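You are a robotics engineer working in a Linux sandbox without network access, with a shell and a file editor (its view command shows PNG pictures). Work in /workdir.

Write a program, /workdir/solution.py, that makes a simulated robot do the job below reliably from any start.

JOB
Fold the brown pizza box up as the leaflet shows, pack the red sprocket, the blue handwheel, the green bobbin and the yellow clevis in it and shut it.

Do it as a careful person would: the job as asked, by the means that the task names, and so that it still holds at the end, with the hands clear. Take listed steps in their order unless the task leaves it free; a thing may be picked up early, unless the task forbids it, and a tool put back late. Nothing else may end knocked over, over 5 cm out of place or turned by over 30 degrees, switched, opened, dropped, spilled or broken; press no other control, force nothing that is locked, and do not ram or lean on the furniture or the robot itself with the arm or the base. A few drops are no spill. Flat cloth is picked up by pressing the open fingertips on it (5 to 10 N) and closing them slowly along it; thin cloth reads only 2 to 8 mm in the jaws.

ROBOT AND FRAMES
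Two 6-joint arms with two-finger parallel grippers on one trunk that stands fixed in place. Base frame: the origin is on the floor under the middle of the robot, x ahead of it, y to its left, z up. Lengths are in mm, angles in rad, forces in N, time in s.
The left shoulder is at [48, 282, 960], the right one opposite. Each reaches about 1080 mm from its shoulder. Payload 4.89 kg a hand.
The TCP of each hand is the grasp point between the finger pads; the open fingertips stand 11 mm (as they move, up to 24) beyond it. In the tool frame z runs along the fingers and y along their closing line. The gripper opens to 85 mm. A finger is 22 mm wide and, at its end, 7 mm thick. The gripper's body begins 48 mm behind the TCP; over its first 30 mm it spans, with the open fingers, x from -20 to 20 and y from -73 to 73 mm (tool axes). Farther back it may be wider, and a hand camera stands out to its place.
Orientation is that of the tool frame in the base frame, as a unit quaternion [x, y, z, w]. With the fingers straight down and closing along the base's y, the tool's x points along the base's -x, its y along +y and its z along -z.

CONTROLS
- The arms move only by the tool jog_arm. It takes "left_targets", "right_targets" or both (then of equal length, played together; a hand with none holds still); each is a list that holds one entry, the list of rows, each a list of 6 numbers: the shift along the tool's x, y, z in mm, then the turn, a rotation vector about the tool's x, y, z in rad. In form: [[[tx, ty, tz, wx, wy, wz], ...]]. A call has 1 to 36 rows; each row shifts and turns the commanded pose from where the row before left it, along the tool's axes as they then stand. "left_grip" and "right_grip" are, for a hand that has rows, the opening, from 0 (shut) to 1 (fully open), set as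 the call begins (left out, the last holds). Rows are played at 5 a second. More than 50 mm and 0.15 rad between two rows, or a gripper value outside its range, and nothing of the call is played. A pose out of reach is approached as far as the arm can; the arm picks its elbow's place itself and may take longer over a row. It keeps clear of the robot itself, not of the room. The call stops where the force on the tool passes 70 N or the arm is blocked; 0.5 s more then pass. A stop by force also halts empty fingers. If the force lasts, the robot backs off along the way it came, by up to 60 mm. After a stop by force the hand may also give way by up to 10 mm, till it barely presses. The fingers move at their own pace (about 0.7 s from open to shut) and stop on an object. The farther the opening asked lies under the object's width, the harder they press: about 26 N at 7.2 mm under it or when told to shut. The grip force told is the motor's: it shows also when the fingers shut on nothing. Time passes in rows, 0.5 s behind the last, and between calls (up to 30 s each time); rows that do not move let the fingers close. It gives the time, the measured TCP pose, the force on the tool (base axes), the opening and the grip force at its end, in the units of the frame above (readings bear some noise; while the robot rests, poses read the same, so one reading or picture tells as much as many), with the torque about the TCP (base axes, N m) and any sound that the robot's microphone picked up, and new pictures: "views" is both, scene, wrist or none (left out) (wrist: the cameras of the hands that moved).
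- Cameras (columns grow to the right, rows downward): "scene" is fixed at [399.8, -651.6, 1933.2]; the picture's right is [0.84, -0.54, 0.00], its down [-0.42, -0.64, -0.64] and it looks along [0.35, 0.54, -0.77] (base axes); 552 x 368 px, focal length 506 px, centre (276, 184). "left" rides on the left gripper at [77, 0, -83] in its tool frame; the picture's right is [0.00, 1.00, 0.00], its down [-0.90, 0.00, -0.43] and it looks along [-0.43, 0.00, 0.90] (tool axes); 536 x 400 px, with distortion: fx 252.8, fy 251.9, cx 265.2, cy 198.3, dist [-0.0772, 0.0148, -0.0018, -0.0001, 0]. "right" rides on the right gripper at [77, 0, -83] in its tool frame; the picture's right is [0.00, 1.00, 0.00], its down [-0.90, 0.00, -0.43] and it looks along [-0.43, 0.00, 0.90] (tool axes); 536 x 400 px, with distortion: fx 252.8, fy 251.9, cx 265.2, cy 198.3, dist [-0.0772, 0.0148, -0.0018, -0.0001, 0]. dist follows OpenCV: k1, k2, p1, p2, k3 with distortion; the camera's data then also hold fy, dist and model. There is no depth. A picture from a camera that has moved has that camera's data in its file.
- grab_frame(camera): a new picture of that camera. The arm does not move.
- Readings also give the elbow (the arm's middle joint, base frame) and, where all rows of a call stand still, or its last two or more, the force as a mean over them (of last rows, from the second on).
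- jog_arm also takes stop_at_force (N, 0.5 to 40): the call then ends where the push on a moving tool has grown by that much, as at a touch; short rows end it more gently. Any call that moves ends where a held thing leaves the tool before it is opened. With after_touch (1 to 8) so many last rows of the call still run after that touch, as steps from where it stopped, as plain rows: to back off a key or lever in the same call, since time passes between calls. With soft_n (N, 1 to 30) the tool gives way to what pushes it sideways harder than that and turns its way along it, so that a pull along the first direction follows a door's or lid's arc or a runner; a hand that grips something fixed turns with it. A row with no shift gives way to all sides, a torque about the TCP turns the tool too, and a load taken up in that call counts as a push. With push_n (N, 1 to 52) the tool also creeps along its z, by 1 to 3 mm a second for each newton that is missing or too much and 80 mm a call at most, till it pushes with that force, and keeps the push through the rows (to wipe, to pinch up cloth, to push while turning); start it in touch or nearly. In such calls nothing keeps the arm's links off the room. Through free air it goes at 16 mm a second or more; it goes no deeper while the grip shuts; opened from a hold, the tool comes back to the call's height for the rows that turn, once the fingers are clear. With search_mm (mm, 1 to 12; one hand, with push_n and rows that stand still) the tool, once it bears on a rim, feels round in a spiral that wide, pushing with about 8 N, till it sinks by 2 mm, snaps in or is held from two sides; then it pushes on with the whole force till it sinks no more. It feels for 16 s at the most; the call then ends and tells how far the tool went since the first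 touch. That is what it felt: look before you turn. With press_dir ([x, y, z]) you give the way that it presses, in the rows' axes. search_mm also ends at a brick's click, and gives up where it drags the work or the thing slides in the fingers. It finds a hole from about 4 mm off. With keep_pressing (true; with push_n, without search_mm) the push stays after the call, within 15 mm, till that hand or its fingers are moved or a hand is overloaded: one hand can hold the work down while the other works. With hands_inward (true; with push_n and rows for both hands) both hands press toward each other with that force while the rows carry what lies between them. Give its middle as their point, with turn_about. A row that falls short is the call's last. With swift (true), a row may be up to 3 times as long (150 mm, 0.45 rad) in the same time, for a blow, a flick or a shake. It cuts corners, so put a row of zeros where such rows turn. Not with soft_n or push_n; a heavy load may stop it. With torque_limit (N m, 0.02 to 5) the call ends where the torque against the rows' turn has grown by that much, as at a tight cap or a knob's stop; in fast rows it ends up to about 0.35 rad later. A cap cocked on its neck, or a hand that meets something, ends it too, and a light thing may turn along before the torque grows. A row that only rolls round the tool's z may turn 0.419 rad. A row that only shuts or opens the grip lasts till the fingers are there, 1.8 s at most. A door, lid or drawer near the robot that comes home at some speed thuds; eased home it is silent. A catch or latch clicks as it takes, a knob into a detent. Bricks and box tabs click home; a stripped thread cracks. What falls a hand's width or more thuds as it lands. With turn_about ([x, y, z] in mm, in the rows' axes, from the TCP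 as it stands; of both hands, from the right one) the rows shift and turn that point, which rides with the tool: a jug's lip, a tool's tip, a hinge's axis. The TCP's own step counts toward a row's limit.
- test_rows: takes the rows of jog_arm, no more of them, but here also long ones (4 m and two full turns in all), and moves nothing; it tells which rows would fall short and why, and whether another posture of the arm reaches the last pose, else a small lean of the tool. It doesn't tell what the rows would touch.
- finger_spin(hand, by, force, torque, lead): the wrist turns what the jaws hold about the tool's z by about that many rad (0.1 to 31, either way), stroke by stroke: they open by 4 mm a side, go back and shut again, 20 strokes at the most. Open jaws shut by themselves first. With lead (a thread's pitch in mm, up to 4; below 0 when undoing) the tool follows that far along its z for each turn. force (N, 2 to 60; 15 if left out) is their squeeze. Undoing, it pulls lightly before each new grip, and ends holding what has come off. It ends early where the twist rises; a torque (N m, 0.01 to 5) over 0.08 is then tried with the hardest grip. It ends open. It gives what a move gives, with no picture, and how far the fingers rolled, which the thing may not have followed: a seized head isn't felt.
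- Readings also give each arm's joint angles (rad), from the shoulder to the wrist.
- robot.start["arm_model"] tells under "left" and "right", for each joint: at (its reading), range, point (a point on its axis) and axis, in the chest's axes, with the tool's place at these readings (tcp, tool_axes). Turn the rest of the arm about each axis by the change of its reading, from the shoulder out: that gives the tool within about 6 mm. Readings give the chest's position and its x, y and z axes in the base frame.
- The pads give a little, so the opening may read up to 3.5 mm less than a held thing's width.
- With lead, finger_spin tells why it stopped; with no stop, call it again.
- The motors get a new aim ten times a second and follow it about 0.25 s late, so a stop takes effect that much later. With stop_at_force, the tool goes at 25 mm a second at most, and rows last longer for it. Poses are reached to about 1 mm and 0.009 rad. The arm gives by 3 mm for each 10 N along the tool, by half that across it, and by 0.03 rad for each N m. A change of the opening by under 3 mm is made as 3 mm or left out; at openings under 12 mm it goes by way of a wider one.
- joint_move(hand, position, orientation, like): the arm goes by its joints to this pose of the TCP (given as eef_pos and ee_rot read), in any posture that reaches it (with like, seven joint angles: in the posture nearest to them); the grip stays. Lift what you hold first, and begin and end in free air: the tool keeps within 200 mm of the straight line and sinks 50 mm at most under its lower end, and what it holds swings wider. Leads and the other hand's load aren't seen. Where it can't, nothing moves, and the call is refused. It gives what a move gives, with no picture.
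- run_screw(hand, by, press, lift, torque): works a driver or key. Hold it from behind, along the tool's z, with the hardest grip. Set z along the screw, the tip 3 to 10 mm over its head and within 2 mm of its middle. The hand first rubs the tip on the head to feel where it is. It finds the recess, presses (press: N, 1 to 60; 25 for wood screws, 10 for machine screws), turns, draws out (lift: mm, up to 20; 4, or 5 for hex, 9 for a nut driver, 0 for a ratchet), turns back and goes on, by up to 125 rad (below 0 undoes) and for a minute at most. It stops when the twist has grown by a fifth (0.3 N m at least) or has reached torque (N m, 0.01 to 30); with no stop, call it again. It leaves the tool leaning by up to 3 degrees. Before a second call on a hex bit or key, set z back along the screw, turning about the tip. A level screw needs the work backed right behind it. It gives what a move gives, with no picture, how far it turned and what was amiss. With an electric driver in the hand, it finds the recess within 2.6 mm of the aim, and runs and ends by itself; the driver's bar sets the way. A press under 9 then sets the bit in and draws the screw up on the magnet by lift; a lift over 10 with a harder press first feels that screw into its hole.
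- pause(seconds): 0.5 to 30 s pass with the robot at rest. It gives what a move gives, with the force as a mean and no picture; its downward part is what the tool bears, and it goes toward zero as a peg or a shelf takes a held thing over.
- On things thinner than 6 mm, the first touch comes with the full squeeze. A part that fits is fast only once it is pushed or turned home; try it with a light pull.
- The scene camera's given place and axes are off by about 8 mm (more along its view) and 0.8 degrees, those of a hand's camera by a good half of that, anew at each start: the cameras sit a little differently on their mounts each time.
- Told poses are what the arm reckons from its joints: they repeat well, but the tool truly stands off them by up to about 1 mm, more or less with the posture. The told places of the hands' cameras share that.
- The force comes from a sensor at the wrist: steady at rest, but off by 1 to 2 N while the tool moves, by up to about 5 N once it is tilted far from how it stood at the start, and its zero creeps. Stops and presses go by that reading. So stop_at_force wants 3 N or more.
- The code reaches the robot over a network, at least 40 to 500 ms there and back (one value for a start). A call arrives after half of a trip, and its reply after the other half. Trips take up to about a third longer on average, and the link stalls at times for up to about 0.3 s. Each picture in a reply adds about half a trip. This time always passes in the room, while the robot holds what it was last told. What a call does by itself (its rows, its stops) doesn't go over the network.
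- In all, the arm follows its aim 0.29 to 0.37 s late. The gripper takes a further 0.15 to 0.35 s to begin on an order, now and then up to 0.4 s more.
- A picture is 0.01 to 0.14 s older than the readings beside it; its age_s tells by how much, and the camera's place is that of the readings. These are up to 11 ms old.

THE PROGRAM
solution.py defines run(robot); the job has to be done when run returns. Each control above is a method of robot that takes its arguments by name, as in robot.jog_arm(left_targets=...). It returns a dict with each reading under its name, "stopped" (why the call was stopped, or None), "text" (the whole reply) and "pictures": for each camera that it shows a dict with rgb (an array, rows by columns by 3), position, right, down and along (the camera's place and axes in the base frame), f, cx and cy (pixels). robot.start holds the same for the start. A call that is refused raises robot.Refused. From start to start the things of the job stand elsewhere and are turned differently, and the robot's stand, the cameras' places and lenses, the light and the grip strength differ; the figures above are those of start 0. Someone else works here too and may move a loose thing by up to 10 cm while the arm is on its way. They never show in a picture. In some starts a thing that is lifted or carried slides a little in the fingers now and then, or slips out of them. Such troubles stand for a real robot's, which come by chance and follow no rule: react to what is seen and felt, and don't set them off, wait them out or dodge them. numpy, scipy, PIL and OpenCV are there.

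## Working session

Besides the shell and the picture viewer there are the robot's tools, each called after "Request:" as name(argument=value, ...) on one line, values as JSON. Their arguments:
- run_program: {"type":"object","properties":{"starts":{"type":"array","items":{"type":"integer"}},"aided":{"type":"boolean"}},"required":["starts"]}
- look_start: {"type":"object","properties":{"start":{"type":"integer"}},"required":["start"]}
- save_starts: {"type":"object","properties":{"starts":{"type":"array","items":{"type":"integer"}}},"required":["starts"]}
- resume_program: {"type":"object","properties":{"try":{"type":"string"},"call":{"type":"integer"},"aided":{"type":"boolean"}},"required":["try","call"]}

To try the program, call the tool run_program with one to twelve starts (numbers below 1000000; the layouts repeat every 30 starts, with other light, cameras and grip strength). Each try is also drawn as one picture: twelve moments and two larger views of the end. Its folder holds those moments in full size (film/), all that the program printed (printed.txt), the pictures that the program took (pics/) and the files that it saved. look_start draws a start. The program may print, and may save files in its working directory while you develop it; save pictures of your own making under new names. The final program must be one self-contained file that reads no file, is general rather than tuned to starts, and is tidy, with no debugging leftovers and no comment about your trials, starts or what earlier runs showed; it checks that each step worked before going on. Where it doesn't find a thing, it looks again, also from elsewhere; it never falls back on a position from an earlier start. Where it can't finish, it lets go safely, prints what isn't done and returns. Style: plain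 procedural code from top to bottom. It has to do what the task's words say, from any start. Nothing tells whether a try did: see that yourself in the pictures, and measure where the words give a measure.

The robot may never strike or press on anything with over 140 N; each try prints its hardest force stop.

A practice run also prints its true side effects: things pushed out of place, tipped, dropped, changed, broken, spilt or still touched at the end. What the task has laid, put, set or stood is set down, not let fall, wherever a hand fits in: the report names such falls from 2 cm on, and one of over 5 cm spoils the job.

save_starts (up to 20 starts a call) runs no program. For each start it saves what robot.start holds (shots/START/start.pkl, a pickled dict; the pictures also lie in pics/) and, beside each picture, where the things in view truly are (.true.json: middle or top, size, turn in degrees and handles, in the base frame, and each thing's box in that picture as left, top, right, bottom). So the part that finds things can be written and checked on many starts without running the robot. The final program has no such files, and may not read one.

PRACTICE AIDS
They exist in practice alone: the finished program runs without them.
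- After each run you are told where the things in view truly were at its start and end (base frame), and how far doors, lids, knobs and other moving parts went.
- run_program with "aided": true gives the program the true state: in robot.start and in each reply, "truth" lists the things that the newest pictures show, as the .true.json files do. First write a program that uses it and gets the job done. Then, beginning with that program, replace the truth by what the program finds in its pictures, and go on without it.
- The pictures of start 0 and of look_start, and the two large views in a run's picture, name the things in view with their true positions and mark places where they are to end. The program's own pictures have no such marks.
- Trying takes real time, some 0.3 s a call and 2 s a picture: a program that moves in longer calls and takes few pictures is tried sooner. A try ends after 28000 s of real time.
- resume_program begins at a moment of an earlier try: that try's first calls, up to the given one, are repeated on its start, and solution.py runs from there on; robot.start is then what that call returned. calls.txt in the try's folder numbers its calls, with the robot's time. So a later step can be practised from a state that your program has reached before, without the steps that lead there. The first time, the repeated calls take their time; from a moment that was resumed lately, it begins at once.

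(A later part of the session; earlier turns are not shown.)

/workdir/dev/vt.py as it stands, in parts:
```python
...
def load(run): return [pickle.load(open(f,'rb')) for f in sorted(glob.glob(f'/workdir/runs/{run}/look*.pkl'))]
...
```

```bash
cd /workdir; cat src/d_steps.py
```

```text
# ---------------------------------------------------------------- bringing the blank to the table's edge

def feel_table():
    """Touch the table's front edge and its top with the right hand, away from the blank and the parts."""
    def room(y):
        spots = [(x, y) for x in range(520, 760, 20)]
        return min([distance_from_blank(p, S['c'], S['yaw']) for p in spots] +
                   [np.linalg.norm(part[:2] - p) - 25 for part in S['parts'].values() for p in spots])
    y = max(range(-300, 120, 10), key=lambda y: min(room(y), 60) - abs(y + 150) / 100)
    toward = S['B'][0]
    travel({'right': (np.array([500, y, S['table'] + 14]), FINGERS_DOWN)}, grip={'right': 0})
    touch('right', toward * 230)
    S['edge'] = fingertip('right')[0] + 11
    move({'right': [shifted('right', -15 * toward), shifted('right', 30 * UP - 15 * toward), shifted('right', 30 * UP + 28 * toward)]})
    touch('right', -40 * UP, 3)
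    S['table'] = fingertip('right')[2]
    set_box(*S['c'][:2], S['yaw'])


def clear_way(places):
    """Whether the blank keeps off the parts at all of these places (x, y, yaw)."""
    return all(distance_from_blank(part, place, place[2]) > 45 for part in S['parts'].values() for place in places)


def turning_place():
    """The nearest place along the table's edge at which the blank can be turned without meeting a part."""
    x, yaws = S['edge'] + OVERHANG, S['yaw'] + wrap(90 - S['yaw']) * np.linspace(0, 1, 20)
    for y in range(170, 460, 10):
        if clear_way([(x, y, yaw) for yaw in yaws]):
            break
    return x, y


def beside_parts(x, gap):
    """A place for the box at this x, as near to the middle between the arms as the parts allow."""
    return x, max([170] + [part[1] + gap for part in S['parts'].values() if part[0] < x + gap + 40])


def drag(goal):
    """Slide the box over the table under the left hand's fingertips."""
    way = in_box([*goal, S['table']])
    spot = np.array([0, 30., 25])
    R = min((reaching('left', p, -UP, -S['B'][0])[1] for p in (spot, spot + way)), key=lambda R: -R[2, 2])
    park('right')
    travel({'left': (world(spot) - R @ TIP, R)}, grip={'left': 0})
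    touch('left', [0, 0, -40])
    move({'left': S['aim']['left']}, rest=2, push_n=14, press_dir=downward('left'))
    move({'left': shifted('left', way * 1.05)}, 8, push_n=14, press_dir=downward('left'))


def swing():
    """Turn the blank's lid toward the robot: one hand pins the floor, the other pushes a wing's edge."""
    turn = wrap(90 - S['yaw'])
    pusher = 'left' if turn > 0 else 'right'
    s, along = SIDE[pusher], {'left': 255, 'right': 285}[pusher]

    def spot(angle, x=132.3, z=0):
        return turned(UP, angle) @ [s * x, along, z]

    def beside_wing(angle, x, z):
        return reaching(pusher, spot(angle, x, z), -UP, turned(UP, angle) @ [0, 1, 0])
    pin = reaching(OTHER[pusher], [0, 0, 25], unit(from_shoulder(OTHER[pusher], S['c'])) @ S['B'] * tan(15) - UP, -S['B'][0])
    travel({OTHER[pusher]: pin, pusher: beside_wing(0, 152, 25)}, grip={h: 0 for h in HANDS})
    press(OTHER[pusher], 8)
    angles, x = np.linspace(0, turn, int(abs(turn) / 2) + 2), 152
    if world(spot(0, 152))[0] > S['edge'] - 18:
        touch(pusher, [0, 0, -45])
        move({pusher: S['aim'][pusher]}, rest=3, push_n=10, press_dir=downward(pusher))
        while len(angles) > 1 and world(spot(angles[0], 142))[0] > S['edge'] - 20:
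            level = in_box(S['aim'][pusher][0] + S['aim'][pusher][1] @ TIP)[2]
            n = min(len(angles) - 1, int(np.clip((world(spot(angles[0], 142))[0] - S['edge'] + 30) / 11, 1, 6)))
            move({pusher: [beside_wing(a, 132.3, level) for a in angles[:n + 1]]}, 7, push_n=10, press_dir=downward(pusher))
            angles, x = angles[n:], 142
    move({pusher: [beside_wing(angles[0], x, -20)] + [beside_wing(a, 132.3, -20) for a in angles] + [beside_wing(turn, 152, -20)]}, 15)


# ---------------------------------------------------------------- folding the tray

def buckle_side(h):
    """Push against a flat side's edge and lead it upward, so that the side rises off the table."""
    s, point = SIDE[h], (-11, 0, 20)

    def finger(x, z):
        return at([s * x, 0, z], -UP, [s, 0, 0], point)
    hold_down(OTHER[h], [-s * 25, -10, CARD], 25, 10 if s > 0 else 0, force=35)
    travel({h: finger(150, 12)}, grip={h: 60})
    touch(h, [0, 0, -20], 3)
    level = in_box(fingertip(h, point))[2]
    lift([h], 4)
    arc = [(91.5 + 49 * cos(a) - squeeze, 49 * sin(a) * (1 - a / 170))
           for a, squeeze in [(10, 9), (18, 8), (28, 6), (38, 4), (50, 2), (60, 2)]]
    move({h: [finger(x, z + level) for x, z in [(147, .2), (138, .2), (137, 3), (131.5, 3.5)] + arc]}, 1.5)
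    move({h: finger(150, 22 + level)}, 6, rest=1)
    S['fold'][h + ' side'] = 24


def fold_side(h):
    """Push a side far past upright and hold it there, so that it springs back to upright."""
    s, point = SIDE[h], (-11, 0, 24)

    def finger(x, z, lean=0):
        return reaching(h, [s * x, -10, z], [-s * sin(lean), 0, -cos(lean)], [s, 0, 0], point)

    def on_side(a):
        lean = np.clip(a - 70, 0, 20)
        gap = 1.5 + 22 * max(0, sin(a - 180 + lean))
        return finger(91.5 + 38 * cos(a) + gap * sin(a), 1.5 + 38 * sin(a) - gap * cos(a), lean)
    hold_down(OTHER[h], [-s * 25, -30, CARD], 25, 10 if s > 0 else 0)
    travel({h: finger(150, 5)}, grip={h: 0})
    move({h: [finger(137, 6), finger(130, 17), finger(120, 27)] + [on_side(a) for a in [*range(60, 146, 10), 146]]}, 6)
    wait(7)
    move({h: [on_side(a) for a in range(146, 65, -15)] + [finger(118, 45), finger(118, 100)]}, 15)
    S['fold'][h + ' side'] = 82


def fold_ear(side, end):
    """Lead an ear round its crease with a fingertip, far past square, and hold it there."""
    s, e = SIDE[side], 1 if end == 'back' else -1
    h = side if end == 'back' else 'left'

    def on_ear(a, z=10):
        along, out = np.array([-s * sin(a), e * cos(a), 0]), np.array([s * cos(a), e * sin(a), 0])
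        return reaching(h, [s * 91.5, e * 93.2, z] + 44 * along + 1.5 * out, -UP - tan(6) * out, e * out, (-11 * e, 0, 24))
    if end == 'back':
        hold_down(OTHER[h], [-s * 25, -30, CARD], 25, 10 if s > 0 else 0)
    else:
        hold_down('right', [-10, 30, CARD], 15, 30)
    travel({h: on_ear(-32)}, grip={h: 0})
    move({h: [on_ear(a) for a in [*range(-20, 146, 10), 146]]}, 8)
    wait(5)
    move({h: [on_ear(a) for a in range(146, 60, -10)] + [on_ear(62), on_ear(62, 80)]}, 15)
    S['fold']['%s %s ear' % (side, end)] = 85


def square_sides():
    """Nudge both sides upright again; folding the ears has pulled them outward."""
    def both(x):
        return {h: reaching(h, [SIDE[h] * x, 20, 30], -UP, [SIDE[h], 0, 0], (-11, 0, 20)) for h in HANDS}
    travel(both(130), grip={h: 34 for h in HANDS})
    move(both(92), 6, rest=8)
    move(both(115), 6)
    S['fold'].update({'left side': 82, 'right side': 82})


def raise_front():
    """Tip the blank over the table's edge, get a finger under its front and fold the front wall up."""
    def finger(p):
        return reaching('left', p, [-sin(55), 0, -cos(55)], [-cos(55), 0, sin(55)], (11, 0, 24))

    def under_front(a, r=82):
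        along, up = np.array([0, -cos(a), sin(a)]), np.array([0, sin(a), cos(a)])
        return finger([70, -96.5, 1.5] + r * along - up * (1.5 + 17 * cos(a) ** 2 + 7 * sin(a)))
    behind = in_box([S['edge'], S['c'][1], 0])[1] + 113
    travel({'right': at([0, behind, 15], [tan(15), 0, -1], [0, 1, 0]), 'left': finger([115, -165, 23])}, grip={h: 0 for h in HANDS})
    move({'right': shifted('right', [0, -3, -46])}, 4, rest=2)
    move({'left': shifted('left', [-45, 0, 0])}, 8)
    move({'right': shifted('right', [0, 3, 46])}, 5)
    hold_down('right', [10, 42, CARD], 20, 22, [0, 1, 0])
    move({'left': [under_front(a) for a in range(30, 91, 6)]}, 8)
    wait(5)
    move({'left': [under_front(a) for a in range(90, 39, -10)] + [under_front(40, 120), finger([150, -160, 130])]}, 15)
    S['fold']['front'] = 50


def knee(front):
    """The crease of the inner wall, with the front wall at this angle."""
    return np.array([12, -96.5 - 49 * cos(front) - 6.7 * cos(front + 8), 1.5 + 49 * sin(front) + 6.7 * sin(front + 8)])


def pinch(h):
    """Shut the fingers on a panel."""
    set_grip(h, 0)
    if opening(h) < CARD / 2:
        raise Trouble('the %s hand missed the card' % h)


def curl_front():
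    """Pinch the inner wall and bend it over toward the tray."""
    def on_inner(front, tilt, r=17):
        along = np.array([0, sin(tilt), cos(tilt)])
        return at(knee(front) + r * along, -along, [1, 0, 0])
    hold_down('right', [-34, 10, CARD], 33, 8)
    front = S['fold']['front']
    outside = [12, -115 - 103.5 * cos(front), min(66, 103.5 * sin(front) - 15)]
    travel({'left': reaching('left', outside, -UP, [1, 0, 0], (0, 42.5, 11))}, grip={'left': 85})
    move({'left': on_inner(90, 0)}, 8)
    pinch('left')
    move({'left': [on_inner(*k) for k in [(80, 3), (70, 7), (60, 15), (54, 25), (52, 38), (52, 52)]]}, 4, .08)
    wait(5)
    move({'left': [on_inner(52, 30), on_inner(54, 10)]}, 6)
    set_grip('left', 45)
    move({'left': on_inner(54, 10, 75)})
    S['fold'].update(front=52, top=5, inner=46)


def lock_front():
    """Roll the inner wall down into the tray, then press on the wall's top and pinch it until its tabs click."""
    def hand(p, point=(0, -22.5, 22)):
        return reaching('left', p, -UP, [1, 0, 0], point)

    def on_inner(tilt):
        along, out, extra = np.array([0, sin(tilt), cos(tilt)]), np.array([0, -cos(tilt), sin(tilt)]), 7 * (tilt < 90)
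        return hand(knee(86) + (34 + extra) * along + 1.5 * out - [0, extra, 0])

    def astride(width, y, z):
        return hand([12, y, z], (0, max(width, 10) / 2, tip_length(width) - 1))
    hold_down('right', [-34, 10, CARD], 33, 8)
    if S['fold']['top'] + S['fold']['inner'] < 85:
        travel({'left': hand([12, -150, 80])}, grip={'left': 45})
        move({'left': [hand([12, -110, 82]), hand([12, -85, 82]), on_inner(65)]}, 6)
        move({'left': [on_inner(tilt) for tilt in (75, 85, 95, 105, 115, 124)]}, 4)
    else:
        travel({'left': astride(85, -150, 38)}, grip={'left': 85})
        move({'left': [astride(85, -125, 38), astride(85, -99, 45)]}, 4)
        for width, z in ((70, 46), (57, 45), (45, 40)):
            move({'left': astride(width, -100, z)}, 2, grip={'left': width}, rest=1)
    for width, y, z in ((33, -103, 33), (24, -100, 25), (19, -99, 20)):
        move({'left': astride(width, y, z)}, 2, grip={'left': width}, rest=1)
    lift(['right'], 80)
    travel({'right': reaching('right', [-66, -92, 72], [tan(33), -tan(5), -1], [0, 1, 0])}, 80)
    S['heard'] = ''
    for _ in range(5):
        move({'left': astride(0, -98, 24)}, grip={'left': 0}, rest=5)
        press('right', 40)
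        move({'left': astride(0, -98, 12)}, 1.5, rest=5)
        if S['heard'].count('click') > 1:
            break
        move({'left': astride(17, -98, 18)}, grip={'left': 17}, rest=10)
        lift(['right'], 40)
    S['locked'] = 'click' in S['heard']
    set_grip('left', 30)
    S['fold'].update({'front': 90, 'top': 82, 'inner': 97, 'left side': 89, 'right side': 89, 'left front ear': 90, 'right front ear': 90})


# ---------------------------------------------------------------- folding the lid

def through(pose_at, keys, step=7):
    """The poses along a line through these sets of angles."""
    poses = []
    for a, b in zip(np.array(keys, float), np.array(keys[1:], float)):
        n = int(max(np.abs(b - a).max(), abs((b - a).sum())) / step) + 1
        poses += [pose_at(*(a + (b - a) * u)) for u in np.arange(1, n + 1) / n]
    return poses


def raise_back():
    """Lift the overhanging lid from below until the back wall stands."""
    def under_lid(a, x=107, r=118, lower=0):
        along, up = np.array([0, cos(a), sin(a)]), np.array([0, -sin(a), cos(a)])
        p = [x, 96.5, 1.5] + r * along - up * (1.5 + lower + 17 * cos(a) ** 2 + 7 * sin(a))
        return at(p, [-sin(48), 0, -cos(48)], [-cos(48), 0, sin(48)], (11, 0, 24))
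    hold_down('right', [0, -25, CARD], 25, 0)
    travel({'left': under_lid(-4, 150, lower=10)}, grip={'left': 0})
    move({'left': [under_lid(-4, lower=10)] + [under_lid(a) for a in range(0, 91, 6)]}, 12)
    wait(4)
    move({'left': [under_lid(a) for a in range(90, 19, -10)] + [under_lid(18, 160)]}, 20)
    S['fold'].update(back=34, lid=0)


def fold_by_pinch(h, name, spot, out, camera, bent, rest):
    """Pinch a panel at spot, coming from the direction out (both on the flat blank), and bend it far past square.

    bent and rest are the angles of back wall, lid and this panel at the height of the bend and when it is let go.
    """
    def holding(back, lid, angle, away=0):
        R, t = folded({'back': back, 'lid': lid, name: angle})[name]
        return at(R @ (np.array([*spot, CARD / 2]) + away * np.array([*out, 0])) + t, -R @ [*out, 0], R @ [*camera, 0])
    now = (S['fold']['back'], S['fold']['lid'], S['fold'][name])
    hold_down(OTHER[h], [0, -26, CARD], 25, 0)
    travel({h: holding(*now, 55)}, 260, {h: 85})
    move({h: holding(*now, -7)}, 15)
    move({h: holding(*now)}, grip={h: 25}, rest=2)
    pinch(h)
    move({h: through(holding, [now, bent])}, 25)
    wait(6)
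    move({h: through(holding, [bent, rest])}, 25)
    set_grip(h, 25)
    move({h: holding(*rest, 75)}, 20)
    S['fold'].update({'back': 33, 'lid': 0, name: 68})


def fold_wing(h):
    s = SIDE[h]
    fold_by_pinch(h, h + ' wing', (s * 106, 255), (s * cos(38), sin(38)), (-s, 0), (40, 8, 118), (38, 3, 70))


def fold_flap():
    fold_by_pinch('right', 'flap', (-20, 345), (-sin(25), cos(25)), (-1, 0), (24, 2, 118), (32, 2, 68))
```

```bash
cd /workdir; cat src/e_pack.py src/f_shut.py src/g_main.py src/z_truth.py src/y_dev.py
```

```text
# ---------------------------------------------------------------- packing

def packed(name):
    x, y, _ = in_box([*S['parts'][name][:2], 0])
    return abs(x) < 80 and abs(y) < 84


def slanted(p, heading, lean, width):
    """The pose of the right hand, camera uppermost, whose pads hold a part that stands at p."""
    d = np.array([cos(heading), sin(heading), 0])
    R = frame(d * sin(lean) - UP * cos(lean), d)
    return p + UP * (3 + 11 * sin(lean) + 9 * cos(lean)) - R[:, 2] * (tip_length(width) - 9), R


def room(pose, width, name):
    """How far the right hand and its wrist keep from the box's walls and from all parts but the named one."""
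    up = np.arange(0, 90, 5)
    out = np.interp(up, [0, 18, 25, 43, 70, 90], [width / 2 + 7, width / 2 + 8, width / 2 + 13, width / 2 + 23, 72, 75])
    hand = [(x, s * y, tip_length(width) - z) for x in (-11, 0, 11) for s in (1, -1) for y, z in zip(out, up)]
    last, middle = wrist_joints('right', pose)
    points = np.vstack([pose[0] + np.array(hand + [(80, 0, -92), (-10, 0, -110), (0, 0, -170)]) @ pose[1].T,
                        np.linspace(last, last + 1.2 * (middle - last), 4)])
    radii, gaps = np.r_[np.zeros(len(hand)), 26, [52] * 6], []
    for panel, (R, t) in folded(S['fold']).items():
        if panel != 'floor':
            q, outline = (in_box(points) - t) @ R, np.array(PANELS[panel][3])
            beyond = np.maximum(0, np.maximum(outline.min(0) - q[:, :2], q[:, :2] - outline.max(0)))
            gaps.append(np.linalg.norm(np.c_[beyond, q[:, 2] - CARD / 2], axis=1) - CARD / 2)
    for other, part in S['parts'].items():
        if other != name:
            beside = np.linalg.norm(points[:, :2] - part[:2], axis=1) - PARTS[other].long / 2
            gaps.append(np.maximum(beside, points[:, 2] - S['table'] - 30))
    return (np.array(gaps) - radii).min()


def least_lean(p, heading, width, least=0):
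    """The least lean at which the right hand reaches p, or None."""
    for lean in range(least, 55, 3):
        if stretch('right', slanted(p, heading, lean, width)) < STRETCH + np.clip(lean - 15, 0, 28):
            return lean


def plan_grasp(name):
    """The heading, lean and width of the best grasp; it leans as much as the way to the box will need."""
    long, short = PARTS[name].long, PARTS[name].short
    part, options = S['parts'][name], []
    p, q = np.r_[part[:2], S['table']], world([*PARTS[name].spot, 40])
    for off in range(-120, -14, 5):
        heading = bearing('right', p) + off
        turn = (heading - part[2] + 45) % 180 - 45
        width = short if turn < 45 else long
        askew = abs((turn + 45) % 90 - 45) * (long != short)
        lean = least_lean(p, heading, width, least_lean(q, bearing('right', q) - 22, width) or 0)
        if lean is not None:
            pose = slanted(p, heading, lean, width)
            too_far = max(0, (pose[0] + pose[1] @ [100, 0, -90])[0] - S['edge'] - 430)
            awkward = .05 * abs(off + 30) + 15 * (width > short)
            options.append((lean + 1.5 * askew + awkward + too_far - 8 * min(6, room(pose, width + 24, name)), heading, lean, width))
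    if not options:
        raise Trouble('the %s is out of reach' % name)
    return min(options)[1:]


def plan_release(name, lean, width):
    """The pose that sets the part down at its spot in the box, or near it if another part lies there.

    A hand that leans far is set up to 15 degrees straighter, so that its wrist keeps off the lid.
    """
    def pose_at(spot):
        q = world([*spot, CARD])
        heading = bearing('right', q) - 22
        return slanted(q, heading, least_lean(q, heading, width, max(lean - 15, min(lean, 24))) or lean, width)

    def cost(spot):
        gaps = [np.linalg.norm(world([*spot, 0])[:2] - part[:2]) - (PARTS[other].long + PARTS[name].long) / 2
                for other, part in S['parts'].items() if other != name]
        return np.linalg.norm(np.subtract(spot, PARTS[name].spot)) - 30 * min(4, room(pose_at(spot), width + 10, name), *gaps)
    nearby = [np.add(PARTS[name].spot, (x, y)) for x in (-3, 0, 3) for y in (-3, 0, 3)]
    return pose_at(min(nearby + [(x, y) for x in range(-48, 49, 12) for y in range(-48, 55, 12)], key=cost))


def pick(name):
    """Hover over the part until it is seen where it is expected, then take it."""
    for _ in range(5):
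        expected = S['parts'][name].copy()
        heading, lean, width = plan_grasp(name)
        travel({'right': moved(slanted(np.r_[expected[:2], S['table']], heading, lean, width), 55 * UP)}, grip={'right': width + 24})
        find_part(name)
        part = S['parts'][name]
        if np.linalg.norm(part[:2] - expected[:2]) < 12 and (abs(wrap(2 * (part[2] - expected[2]))) < 20 or PARTS[name].long == PARTS[name].short):
            break
    else:
        raise Trouble('the %s is not where it was seen' % name)
    pose = slanted(np.r_[part[:2], S['table']], heading, lean, width)
    move({'right': moved(pose, 35 * UP)})
    if move({'right': pose}, 12, stop_at_force=8):
        raise Trouble('the hand came down on something')
    set_grip('right', 0)
    if not 15 < opening('right') < PARTS[name].long + 6:
        set_grip('right', 85)
        raise Trouble('the hand has no proper hold on the ' + name)
    return pose, lean, width


def pack(name):
    park('left')
    taken, lean, width = pick(name)
    release = plan_release(name, lean, width)
    S['carrying'] = True
    move({'right': [moved(taken, 75 * UP), moved(release, 75 * UP), moved(release, 22 * UP)]}, 25)
    move({'right': moved(release, -6 * UP)}, 3, stop_at_force=3)
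    S['carrying'] = False
    set_grip('right', opening('right') + 11)
    move({'right': moved(release, 90 * UP)}, 15)


# ---------------------------------------------------------------- shutting

def fingertip_corners(y, z):
    return np.array([(x, y + np.sign(y) * thick, z) for x in (-11, 11) for thick in (0, 7)])


def fork(back, lid, gap, width, depth, lean):
    """The open left hand with its inner finger on the lid's outside, depth from the lid's front, and its outer
    finger in the direction gap from there: position, rotation and the outer fingertip's corners (box frame)."""
    Q, t = folded({'back': back, 'lid': lid})['lid']
    slope = max(back + lid, 90 - lean)
    outside = np.array([0, sin(slope), -cos(slope)])
    spot = Q @ [0, PANELS['flap'][1][1], 0] + t - depth * np.array([0, cos(slope), sin(slope)])
    y, z = unit(gap), np.array([0, -sin(lean), -cos(lean)])
    z = unit(z - y * (z @ y))
    R = np.column_stack([np.cross(y, z), y, z])
    inner = fingertip_corners(-width / 2, tip_length(width)) @ R.T
    p = spot - inner[(inner @ outside).argmin()]
    return p, R, p + fingertip_corners(width / 2, tip_length(width)) @ R.T


def lower_lid():
    """Bring the lid over the tray and lower it with both wings pushed in, so that they slide inside the sides."""
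    def at_wings(back, lid, out):
        slope = back + lid
        p, R, corners = fork(back, lid, [79, -23, -19], 85, np.interp(slope, [40, 110, 122, 158], [18, 30, 32, 50]),
                             np.interp(slope, [30, 90], [15, 0]))
        x, y, z = corners[corners[:, 0].argmin()]
        return {'left': (world(p + [81.5 + out - x, 0, 0]), S['B'] @ R),
                'right': reaching('right', [-84.5 - out, y, z], [tan(15), 0, -1], [-1, 0, 0], (-11, 0, 24))}

    def both(keys):
        return {h: [at_wings(*key)[h] for key in keys] for h in HANDS}
    start = (min(S['fold']['back'] - 10, 88), S['fold']['lid'])
    hold_down('right', [-50, -93, 50], 22, 0, force=18)
    travel({'left': moved(at_wings(*start, 24)['left'], [0, 25, 0])}, 270, {'left': 85})
    keys = [start] + [key for key in [(60, 4), (88, 12)] if sum(key) > sum(start)] + [(91, 31)]
    move({'left': through(lambda back, lid: at_wings(back, lid, 24)['left'], keys)}, 20, rest=1)
    wait(5)
    lift(['right'], 30)
    beside = at_wings(91, 31, 35)['right']
    move({'right': [shifted('right', [-70, 0, 40]), moved(beside, [-20, 0, 0]), beside]}, 25)
    move(both([(91, 31, 24), (91, 31, 0)]), 4, rest=2)
    move(both([(91, lid, 0) for lid in range(38, 69, 6)]), 6, rest=2)
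    move(both([(91, 68, 16)]), 4, rest=2)
    S['fold'].update({'back': 90, 'lid': 65, 'left wing': 87, 'right wing': 87, 'left back ear': 90, 'right back ear': 90})


def tuck_flap():
    """With the right hand behind the box, push the flap in and lower the lid until the flap is inside the front wall."""
    def behind(y):
        return reaching('right', [-10, y, 36], [tan(5), -tan(15), -1], [0, 1, 0], (-11, 0, 11))

    def at_flap(lid, out, up=0):
        p, R, corners = fork(90, lid, [56, -36, -22], 70, 25, -2)
        x, y, _ = corners[corners[:, 1].argmax()]
        return world(p + [52 - x, 96.5 - 183 * sin(lid) - out - y, up]), S['B'] @ R
    travel({'right': behind(115), 'left': at_flap(S['fold']['lid'], 25, 25)}, grip={'right': 85, 'left': 70})
    move({'right': behind(95)}, 4)
    set_box(*world([0, -3, 0])[:2], S['yaw'])
    move({'left': at_flap(71, 22)}, 5, rest=1)
    move({'left': at_flap(71, 0)}, 4, rest=1)
    move({'left': [at_flap(lid, 0) for lid in (75, 78, 81)]}, 3, rest=1)
    move({'left': [at_flap(81, 12, 3), at_flap(81, 12, 45)]}, 6)
    move({'right': behind(115)}, 10)
    S['fold'].update(lid=81, flap=95)


def press_lid():
    """Press the lid flush: the fingertips lie across its front edge and end on the front wall."""
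    travel({'left': reaching('left', [0, -84, 100], -UP, [0, 1, 0])}, grip={'left': 0})
    move({'left': shifted('left', [0, 0, -52])}, 3, stop_at_force=7)
    S['flush'] = in_box(fingertip('left'))[2] < 55.5
    wait(5)
    S['fold'].update(lid=90, flap=91)


# ---------------------------------------------------------------- the job

def let_go():
    """After trouble: open a hand that pinches the card and draw it back."""
    take_stand(HANDS)
    S['carrying'] = False
    for h in HANDS:
        if 1.5 < opening(h) < 12:
            set_grip(h, 30)
        p, R = S['aim'][h]
        move({h: (p - 30 * R[:, 2], R)}, 10)


def attempt(what, action, done, tries=3):
    """Do a step and look at the result, again if need be."""
    for _ in range(tries):
        try:
            action()
        except Trouble as trouble:
            print('Trouble while %s: %s' % (what, trouble))
            let_go()
        withdraw()
        look(what)
        if done():
            return
    raise Trouble(what + ' did not work')


def bent(least, *names):
    return lambda: all(S['fold'][name] > least for name in names)


def bring_to(place):
    def there():
        return np.linalg.norm(S['c'][:2] - place) < 7
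    if not there():
        attempt('sliding the box', lambda: drag(place), there, 4)


def place_blank():
    bring_to(turning_place())
    attempt('turning the blank', swing, lambda: abs(wrap(S['yaw'] - 90)) < 5)
    bring_to(beside_parts(S['edge'] + OVERHANG, 200))


def fold_tray():
    for h in HANDS:
        attempt('lifting the %s side' % h, lambda: buckle_side(h), bent(12, h + ' side'))
        attempt('folding the %s side' % h, lambda: fold_side(h), bent(70, h + ' side'))
    for end in ('back', 'front'):
        for h in HANDS:
            attempt('folding the %s %s ear' % (h, end), lambda: fold_ear(h, end), bent(70, '%s %s ear' % (h, end)))
    attempt('squaring the sides', square_sides, bent(74, 'left side', 'right side'))
    attempt('raising the front wall', raise_front, bent(35, 'front'))
    attempt('bending the inner wall', curl_front, bent(30, 'inner'))
    attempt('locking the front wall', lock_front, lambda: S['locked'])


def fold_lid():
    attempt('raising the back wall', raise_back, bent(18, 'back'))
    bring_to(beside_parts(max(S['c'][0], 745), 150))
    for h in HANDS:
        attempt('folding the %s wing' % h, lambda: fold_wing(h), bent(55, h + ' wing'))
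    attempt('folding the flap', fold_flap, bent(55, 'flap'))


def pack_parts():
    for name in PARTS:
        attempt('packing the ' + name, lambda: pack(name), lambda: packed(name), 5)


def shut_box():
    attempt('lowering the lid', lower_lid, bent(55, 'lid'))
    attempt('tucking the flap in', tuck_flap, bent(77, 'lid'))
    attempt('pressing the lid home', press_lid, lambda: S['flush'] and S['fold']['lid'] > 86)


def run(robot):
    S.update(robot=robot, heard='', table=740., fold={name: 0. for name in PANELS}, parts={}, carrying=False)
    note(robot.start)
    S['aim'] = {h: measured(h) for h in HANDS}
    try:
        survey()
        place_blank()
        calibrate()
        fold_tray()
        fold_lid()
        pack_parts()
        shut_box()
        print('The box is folded, packed and shut.')
    except Trouble as trouble:
        print('Not done: %s' % trouble)
# ---- dev: truth-based looking, saving the pictures
import pickle
np.set_printoptions(precision=1,suppress=True,linewidth=200)
TN={'wall top':'top','inner wall':'inner','front wall':'front','back wall':'back','lid':'lid','lid flap':'flap'}
for a,b in (('right','left'),('left','right')):
    for k,v in (('side','side'),('front ear','front ear'),('back ear','back ear'),('lid wing','wing')): TN[a+' '+k]=b+' '+v
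D={'n':0,'truth':{},'fold':{},'box':None}
def shoot(cams,tag):
    out=[]; seen={}
    for c in cams:
        r=S['robot'].grab_frame(camera=c); p=dict(r['pictures'][c]); p['name']=c
        if c in HANDS: p['tool']=measured(c)
        out.append(p); seen.update({t['name'].replace('brown pizza box ',''):t for t in r.get('truth') or []})
    D['truth'].update(seen); D['fold'].update({TN[k]:t['now'] for k,t in seen.items() if k in TN})
    if type(S['robot']).__name__!='Fake':
        pickle.dump(dict(pics=out,truth=dict(D['truth']),seen=list(seen),fold=dict(D['fold']),tag=tag,guess=dict(S['fold']),box=(*S.get('c',[0,0])[:2],S.get('yaw'))),open('look%02d.pkl'%D['n'],'wb'))
    D['n']+=1
    return seen
def look(tag='',cams=HANDS):
    seen=shoot(cams,tag); b=D['truth']['brown pizza box']; set_box(*b['centre'][:2],b['yaw'])
    new={TN[k]:t['now'] for k,t in seen.items() if k in TN}; old=D.get('shown',{}); S['fold'].update(new); D['shown']=dict(D['fold'])
    for n in PARTS:
        if n in D['truth']: S['parts'][n]=np.array([*D['truth'][n]['centre'][:2],D['truth'][n]['yaw']])
    print('%2d %4ds %s:'%(D['n']-1,S['reply']['time_s'],tag),b['centre'][:2],b['yaw'],{''.join(w[0] for w in k.split()) if ' ' in k else k:round(v) for k,v in new.items() if abs(v-old.get(k,0))>1.5})
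def survey():
    set_box(800,200,90)
    travel({h:overlook(h) for h in HANDS},300,{h:0 for h in HANDS}); wait(1); look('survey',('scene','left','right'))
    feel_table(); print('edge',S['edge'],'table',S['table']); withdraw(); look('first')
def calibrate():
    for h in HANDS:
        park(OTHER[h])
        for heading in (65,130):
            move({h:lookout(h,heading)},rest=2); shoot([h],'calib')
        move({h:lookout(h)})
def find_part(name):
    shoot(['right'],'part '+name); t=D['truth'][name]; S['parts'][name]=np.array([*t['centre'][:2],t['yaw']])
# ---- dev: resuming and tracing
import inspect
def begin(robot,edge,fold=None,cams=('scene','left','right')):
    S.update(robot=robot, heard='', table=740.2, edge=edge, fold={name: 0. for name in PANELS}, parts={}, carrying=False)
    note(robot.start); S['aim']={h:measured(h) for h in HANDS}; S['fold'].update(fold or {}); look('resume',cams)
def short(k): return ''.join(w[0] for w in k.split()) if ' ' in k else k
def trace(*fns,cams=('scene',),hands=HANDS):
    plain=globals()['move']; last={}
    def traced(ways,*a,**k):
        st=inspect.stack(0); mine=[f for f in st if f.function in fns]
        try: return plain(ways,*a,**k)
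        finally:
            if mine and st[1].function!='travel':
                out='L%d '%mine[0].lineno
                for h in hands:
                    out+='%s %s F%s w%.0f '%(h[0],np.round(in_box(fingertip(h,(0,0,tip_length(opening(h)))))).astype(int),np.round(np.array(S['reply'][h+'_force'])@S['B']).astype(int),opening(h))
                seen={}
                for c in cams: seen.update({t['name'].replace('brown pizza box ',''):t for t in S['robot'].grab_frame(camera=c).get('truth') or []})
                new={short(TN[n]):round(t['now']) for n,t in seen.items() if n in TN}
                if 'brown pizza box' in seen: b=seen['brown pizza box']; new['box']=[round(v) for v in (*in_box(b['centre']),b['yaw'])]
                print(out,{n:v for n,v in new.items() if last.get(n)!=v},S['reply'].get('heard') or ''); last.update(new)
    globals()['move']=traced
```

```bash
cd /workdir; cat dev/vt.py; grep -n "Part = " -A60 dev/old_solution_037.py | head -80; cat dev/sub.py dev/mont.py dev/pr.sh
```

```text
"""vision test helpers"""
import pickle,glob,sys,time,numpy as np,cv2
np.set_printoptions(precision=1,suppress=True,linewidth=200)
G={}; exec(''.join(open(f).read() for f in sorted(glob.glob('/workdir/src/[a-g]_*.py'))),G); globals().update(G); S.update(table=740.,mount={})
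def load(run): return [pickle.load(open(f,'rb')) for f in sorted(glob.glob(f'/workdir/runs/{run}/look*.pkl'))]
def views_of(d): return [prepare(p['name'],p) for p in d['pics']]
def true_state(d):
    T=d['truth']; b=T['brown pizza box']; yaw=b['yaw']
    c=[(np.array(t['pivot'][:2]),np.array(t['axis'][:2])) for n,t in T.items() if n in d['seen'] and n in('back wall','front wall','left side','right side')]
    st={**{n:0. for n in PANELS if n!='floor'},**d['fold'],'x':b['centre'][0],'y':b['centre'][1],'yaw':yaw}
    return st
def draw(view,state,file=None,sc=2):
    im=cv2.resize(np.uint8(np.clip(view['rgb'],0,255))[:,:,::-1],None,fx=sc,fy=sc,interpolation=cv2.INTER_CUBIC)
    idx,px,n,out=match_outline(view,state,4)
    for p,o in zip(px,out): cv2.circle(im,tuple(np.int32((p+.5)*sc*8)),8,(0,255,0) if abs(o)<.6 else (0,0,255) if o>50 else (255,0,0) if o>0 else (255,0,255),-1,cv2.LINE_AA,3)
    if file: cv2.imwrite(file,im)
    return im
MOUNT={(h,i):5 if i<3 else .5 for h in HANDS for i in range(6)}
def calib(L):
    k=[i for i,d in enumerate(L) if d['tag']=='calib']; V=[v for i in [k[0]-1]+k for v in views_of(L[i])]; t=true_state(L[k[0]-1])
    st={**t,**{m:0. for m in MOUNT}}
    for _ in range(2): st,q=fit_outline(V,{**st},{'x':30,'y':30,'yaw':10,'back':3,'lid':5,**MOUNT})
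    return V,t,st,q,k[-1]
RUNS=['035_start1','035_start11','035_start5','036_start4']
326:Part = namedtuple('Part', 'long short high spot')
327-PARTS = {'red sprocket': Part(50, 50, 21, (31, -45)), 'blue handwheel': Part(47, 47, 22, (31, 16)),
328-         'green bobbin': Part(40, 40, 24, (-34, -36)), 'yellow clevis': Part(47, 26, 20, (-36, 24))}
329-
330-
331-def lookout(h, heading=0):
332-    """A pose from which a hand's camera sees the whole box; heading swings the hand round the box."""
333-    out = turned(UP, SIDE[h] * heading) @ [0, SIDE[h], 0] @ S['B']
334-    return reaching(h, [0, 60, 235] + 105 * out, -UP - tan(8) * out, out)
335-
336-
337-def overlook(h, x=700, y=0):
338-    """A pose from which a hand's camera sees its half of the table."""
339-    R = frame([tan(10), 0, -1], [-1, 0, 0])
340-    return np.array([x, y + {'left': 330, 'right': -170}[h], S['table'] + 350]), R
341-
342-
343-def park(h):
344-    """Take an idle hand well out of the other's way."""
345-    p, R = lookout(h)
346-    move({h: (p + [0, SIDE[h] * 220, 0], R)})
347-
348-
349-def withdraw():
350-    """Take both hands straight up and out to their lookouts."""
351-    take_stand(HANDS)
352-    travel({h: lookout(h) for h in HANDS}, 260)
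353-    move({h: S['aim'][h] for h in HANDS}, grip={h: 0 for h in HANDS}, rest=3)
354-    take_stand(HANDS)
355-
356-
357-# ---------------------------------------------------------------- bringing the blank to the table's edge
358-
359-def feel_table():
360-    """Touch the table's front edge and its top with the right hand, away from the blank and the parts."""
361-    def room(y):
362-        spots = [(x, y) for x in range(520, 760, 20)]
363-        return min([distance_from_blank(p, S['c'], S['yaw']) for p in spots] +
364-                   [np.linalg.norm(part[:2] - p) - 25 for part in S['parts'].values() for p in spots])
365-    y = max(range(-300, 120, 10), key=lambda y: min(room(y), 60) - abs(y + 150) / 100)
366-    toward = S['B'][0]
367-    travel({'right': (np.array([500, y, S['table'] + 14]), FINGERS_DOWN)}, grip={'right': 0})
368-    touch('right', toward * 230)
369-    S['edge'] = fingertip('right')[0] + 11
370-    move({'right': [shifted('right', -15 * toward), shifted('right', 30 * UP - 15 * toward), shifted('right', 30 * UP + 28 * toward)]})
371-    touch('right', -40 * UP, 3)
372-    S['table'] = fingertip('right')[2]
373-    set_box(*S['c'][:2], S['yaw'])
374-
375-
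376-def clear_way(places):
377-    """Whether the blank keeps off the parts at all of these places (x, y, yaw)."""
378-    return all(distance_from_blank(part, place, place[2]) > 45 for part in S['parts'].values() for place in places)
379-
380-
381-def turning_place():
382-    """The nearest place along the table's edge at which the blank can be turned without meeting a part."""
383-    x, yaws = S['edge'] + OVERHANG, S['yaw'] + wrap(90 - S['yaw']) * np.linspace(0, 1, 20)
384-    for y in range(170, 460, 10):
385-        if clear_way([(x, y, yaw) for yaw in yaws]):
386-            break
def sub(f,a,b):
    f='/workdir/src/'+f; s=open(f).read(); assert s.count(a)==1,(f,a,s.count(a)); open(f,'w').write(s.replace(a,b))
import sys
from PIL import Image, ImageDraw
# usage: mont.py out cols scale files...
out,cols,sc=sys.argv[1],int(sys.argv[2]),float(sys.argv[3]); fs=sys.argv[4:]
ims=[Image.open(f).convert('RGB') for f in fs]
w=int(max(i.width for i in ims)*sc); h=int(max(i.height for i in ims)*sc)
W=Image.new('RGB',(w*cols,h*((len(ims)+cols-1)//cols)))
for k,i in enumerate(ims):
    i=i.resize((int(i.width*sc),int(i.height*sc)),Image.LANCZOS); ImageDraw.Draw(i).text((3,3),fs[k].split('/')[-1],fill=(255,0,0)); W.paste(i,(w*(k%cols),h*(k//cols)))
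W.save(out)
#!/bin/bash
# compact print of the newest run, dropping the named angle keys
d=$(ls -d /workdir/runs/* | tail -1); python3 - "$d/printed.txt" "$@" <<'P'
import sys,re
for l in open(sys.argv[1]):
    for k in sys.argv[2:]: l=re.sub(r"'%s': -?[\d.]+,? ?"%k,'',l)
    print(l.replace("'",'').rstrip()[:200])
P
```

```bash
cd /workdir; sed -n 326,355p dev/old_solution_037.py > /tmp/lost.py; cat /tmp/lost.py | head -3; python3 - <<'P'
import pickle,json
d=pickle.load(open('runs/035_start1/look02.pkl','rb'))
print(d['tag'],d['seen'])
for k in ['brown pizza box','back wall','lid','left side','red sprocket','yellow clevis','left lid wing']:
    print(k,d['truth'].get(k))
print([k for k in d['truth']])
print({k:(v if k!='rgb' else v.shape) for k,v in d['pics'][0].items()})
P
cat runs/035_start1/printed.txt | cut -c1-170
```

```text
Part = namedtuple('Part', 'long short high spot')
PARTS = {'red sprocket': Part(50, 50, 21, (31, -45)), 'blue handwheel': Part(47, 47, 22, (31, 16)),
         'green bobbin': Part(40, 40, 24, (-34, -36)), 'yellow clevis': Part(47, 26, 20, (-36, 24))}
sliding the box ['brown pizza box', 'red sprocket', 'inside', 'blue handwheel', 'green bobbin', 'yellow clevis', 'front wall', 'back wall', 'wall top', 'inner wall', 'left front ear', 'left back ear', 'lid', 'right front ear', 'right back ear', 'left side']
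brown pizza box {'name': 'brown pizza box', 'centre': [753.0, 188.0, 742.0], 'size': [183.0, 193.0, 3.0], 'yaw': -180.0, 'tilt': 0, 'foot_top_z': [740.0, 743.0]}
back wall {'name': 'brown pizza box back wall', 'centre': [754.0, 67.0, 742.0], 'moves': 'turns', 'axis': [-1.0, -0.01, 0.0], 'pivot': [754.0, 91.0, 742.0], 'now': -0.0, 'shut_open': [90.0, 0.0]}
lid {'name': 'brown pizza box lid', 'centre': [755.0, -49.0, 741.0], 'moves': 'turns', 'axis': [-1.0, -0.01, 0.0], 'pivot': [754.0, 42.0, 741.0], 'now': 0.0, 'shut_open': [90.0, 0.0]}
left side {'name': 'brown pizza box left side', 'centre': [869.0, 189.0, 742.0], 'moves': 'turns', 'axis': [0.01, -1.0, 0.0], 'pivot': [845.0, 188.0, 742.0], 'now': 0.0, 'shut_open': [90.0, 0.0]}
red sprocket {'name': 'red sprocket', 'centre': [987.0, -257.0, 750.0], 'size': [50.0, 50.0, 21.0], 'yaw': -62.0, 'tilt': 0, 'foot_top_z': [740.0, 761.0]}
yellow clevis {'name': 'yellow clevis', 'centre': [948.0, -154.0, 750.0], 'size': [47.0, 26.0, 20.0], 'yaw': 108.0, 'tilt': 0, 'foot_top_z': [740.0, 760.0]}
left lid wing {'name': 'brown pizza box left lid wing', 'centre': [868.0, -16.0, 741.0], 'handles': [[881.0, -27.0, 741.0]], 'moves': 'turns', 'axis': [-0.01, -1.0, 0.0], 'pivot': [849.0, -13.0, 741.0], 'now': 0.0, 'shut_open': [90.0, 0.0]}
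['brown pizza box', 'red sprocket', 'inside', 'blue handwheel', 'green bobbin', 'yellow clevis', 'right front ear', 'front wall', 'lid flap', 'wall top', 'inner wall', 'right side', 'right lid wing', 'lid', 'left front ear', 'left side', 'back wall', 'right back ear', 'left back ear', 'left lid wing']
{'position': array([ 763. ,  364.5, 1066.8]), 'right': array([ 1.    , -0.0013, -0.0056]), 'down': array([ 0.002 , -0.8316,  0.5554]), 'along': array([-0.0054, -0.5554, -0.8316]), 'f': 252.8, 'cx': 265.2, 'cy': 198.3, 'fy': 251.9, 'dist': array([-0.0772,  0.0148, -0.0018, -0.0001,  0.    ]), 'model': 'radial', 'age_s': 0.024, 'rgb': (400, 536, 3), 'name': 'left', 'tool': (array([762.4, 275.9, 995.4]), array([[-4.08302144e-04,  9.99983988e-01, -5.64417669e-03],
       [ 9.89588295e-01, -4.08302144e-04, -1.43926506e-01],
       [-1.43926506e-01, -5.64417669e-03, -9.89572283e-01]]))}
 0    4s survey: [764.0, 226.0] 179.0 {}
edge 637.9519042885743 table 740.20004799976
 1   26s first: [764.0, 226.0] 179.0 {}
 2   47s sliding the box: [753.0, 188.0] -180.0 {}
 3   66s sliding the box: [752.0, 182.0] -180.0 {}
 4   93s turning the blank: [749.0, 181.0] 167.0 {}
 5  119s turning the blank: [746.0, 181.0] 90.0 {'back': -2}
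 6  138s sliding the box: [750.0, 172.0] 90.0 {'lid': -3}
11  199s lifting the sides: [750.0, 173.0] 90.0 {'ls': 25, 'rs': 24}
12  234s folding the left side: [750.0, 173.0] 90.0 {'ls': 82}
13  268s folding the right side: [751.0, 173.0] 90.0 {'rs': 82}
14  304s folding the left back ear: [751.0, 173.0] 90.0 {'lbe': 84, 'ls': 76}
15  339s folding the right back ear: [751.0, 173.0] 90.0 {'rbe': 84, 'rs': 73}
16  381s folding the left front ear: [751.0, 173.0] 90.0 {'lfe': 84}
17  419s folding the right front ear: [751.0, 173.0] 90.0 {'rs': 78, 'rfe': 86}
18  433s squaring the sides: [751.0, 173.0] 90.0 {'rs': 82, 'ls': 82}
19  483s raising the front wall: [750.0, 171.0] 89.0 {'front': 50}
20  523s bending the inner wall: [750.0, 171.0] 89.0 {'inner': 44}
21  593s locking the front wall: [749.0, 170.0] 90.0 {'rs': 90, 'ls': 90, 'top': 94, 'rfe': 90, 'lfe': 90, 'inner': 86, 'front': 89}
22  635s raising the back wall: [750.0, 170.0] 90.0 {'rbe': 85, 'lw': 2, 'lid': -1, 'back': 35}
23  683s folding the left wing: [750.0, 170.0] 90.0 {'lw': 69}
24  732s folding the right wing: [752.0, 171.0] 90.0 {'rw': 68}
25  773s folding the flap: [752.0, 171.0] 90.0 {'back': 33, 'flap': 69}
27  809s packing the red sprocket: [752.0, 171.0] 90.0 {}
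29  844s packing the green bobbin: [752.0, 171.0] 90.0 {}
31  879s packing the blue handwheel: [752.0, 171.0] 90.0 {}
33  925s packing the yellow clevis: [752.0, 171.0] 90.0 {}
34  971s lowering the lid: [756.0, 173.0] 90.0 {'lw': 88, 'rw': 88, 'lid': 67, 'lbe': 90, 'rbe': 90, 'back': 90}
35 1000s tucking the flap in: [760.0, 173.0] 91.0 {'lid': 80, 'flap': 95}
36 1022s pressing the lid home: [760.0, 173.0] 91.0 {'lid': 91}
The box is folded, packed and shut.
```

```bash
cd /workdir; python3 - <<'P'
import pickle,cv2,numpy as np
ims=[]
for r in ['035_start1','035_start11']:
    d=pickle.load(open(f'runs/{r}/look00.pkl','rb'))
    ims.append(np.hstack([cv2.resize(p['rgb'],(536,400))[:,:,::-1] for p in d['pics']]))
cv2.imwrite('/tmp/a.png',np.vstack(ims))
P
```

```text
(no output)
```

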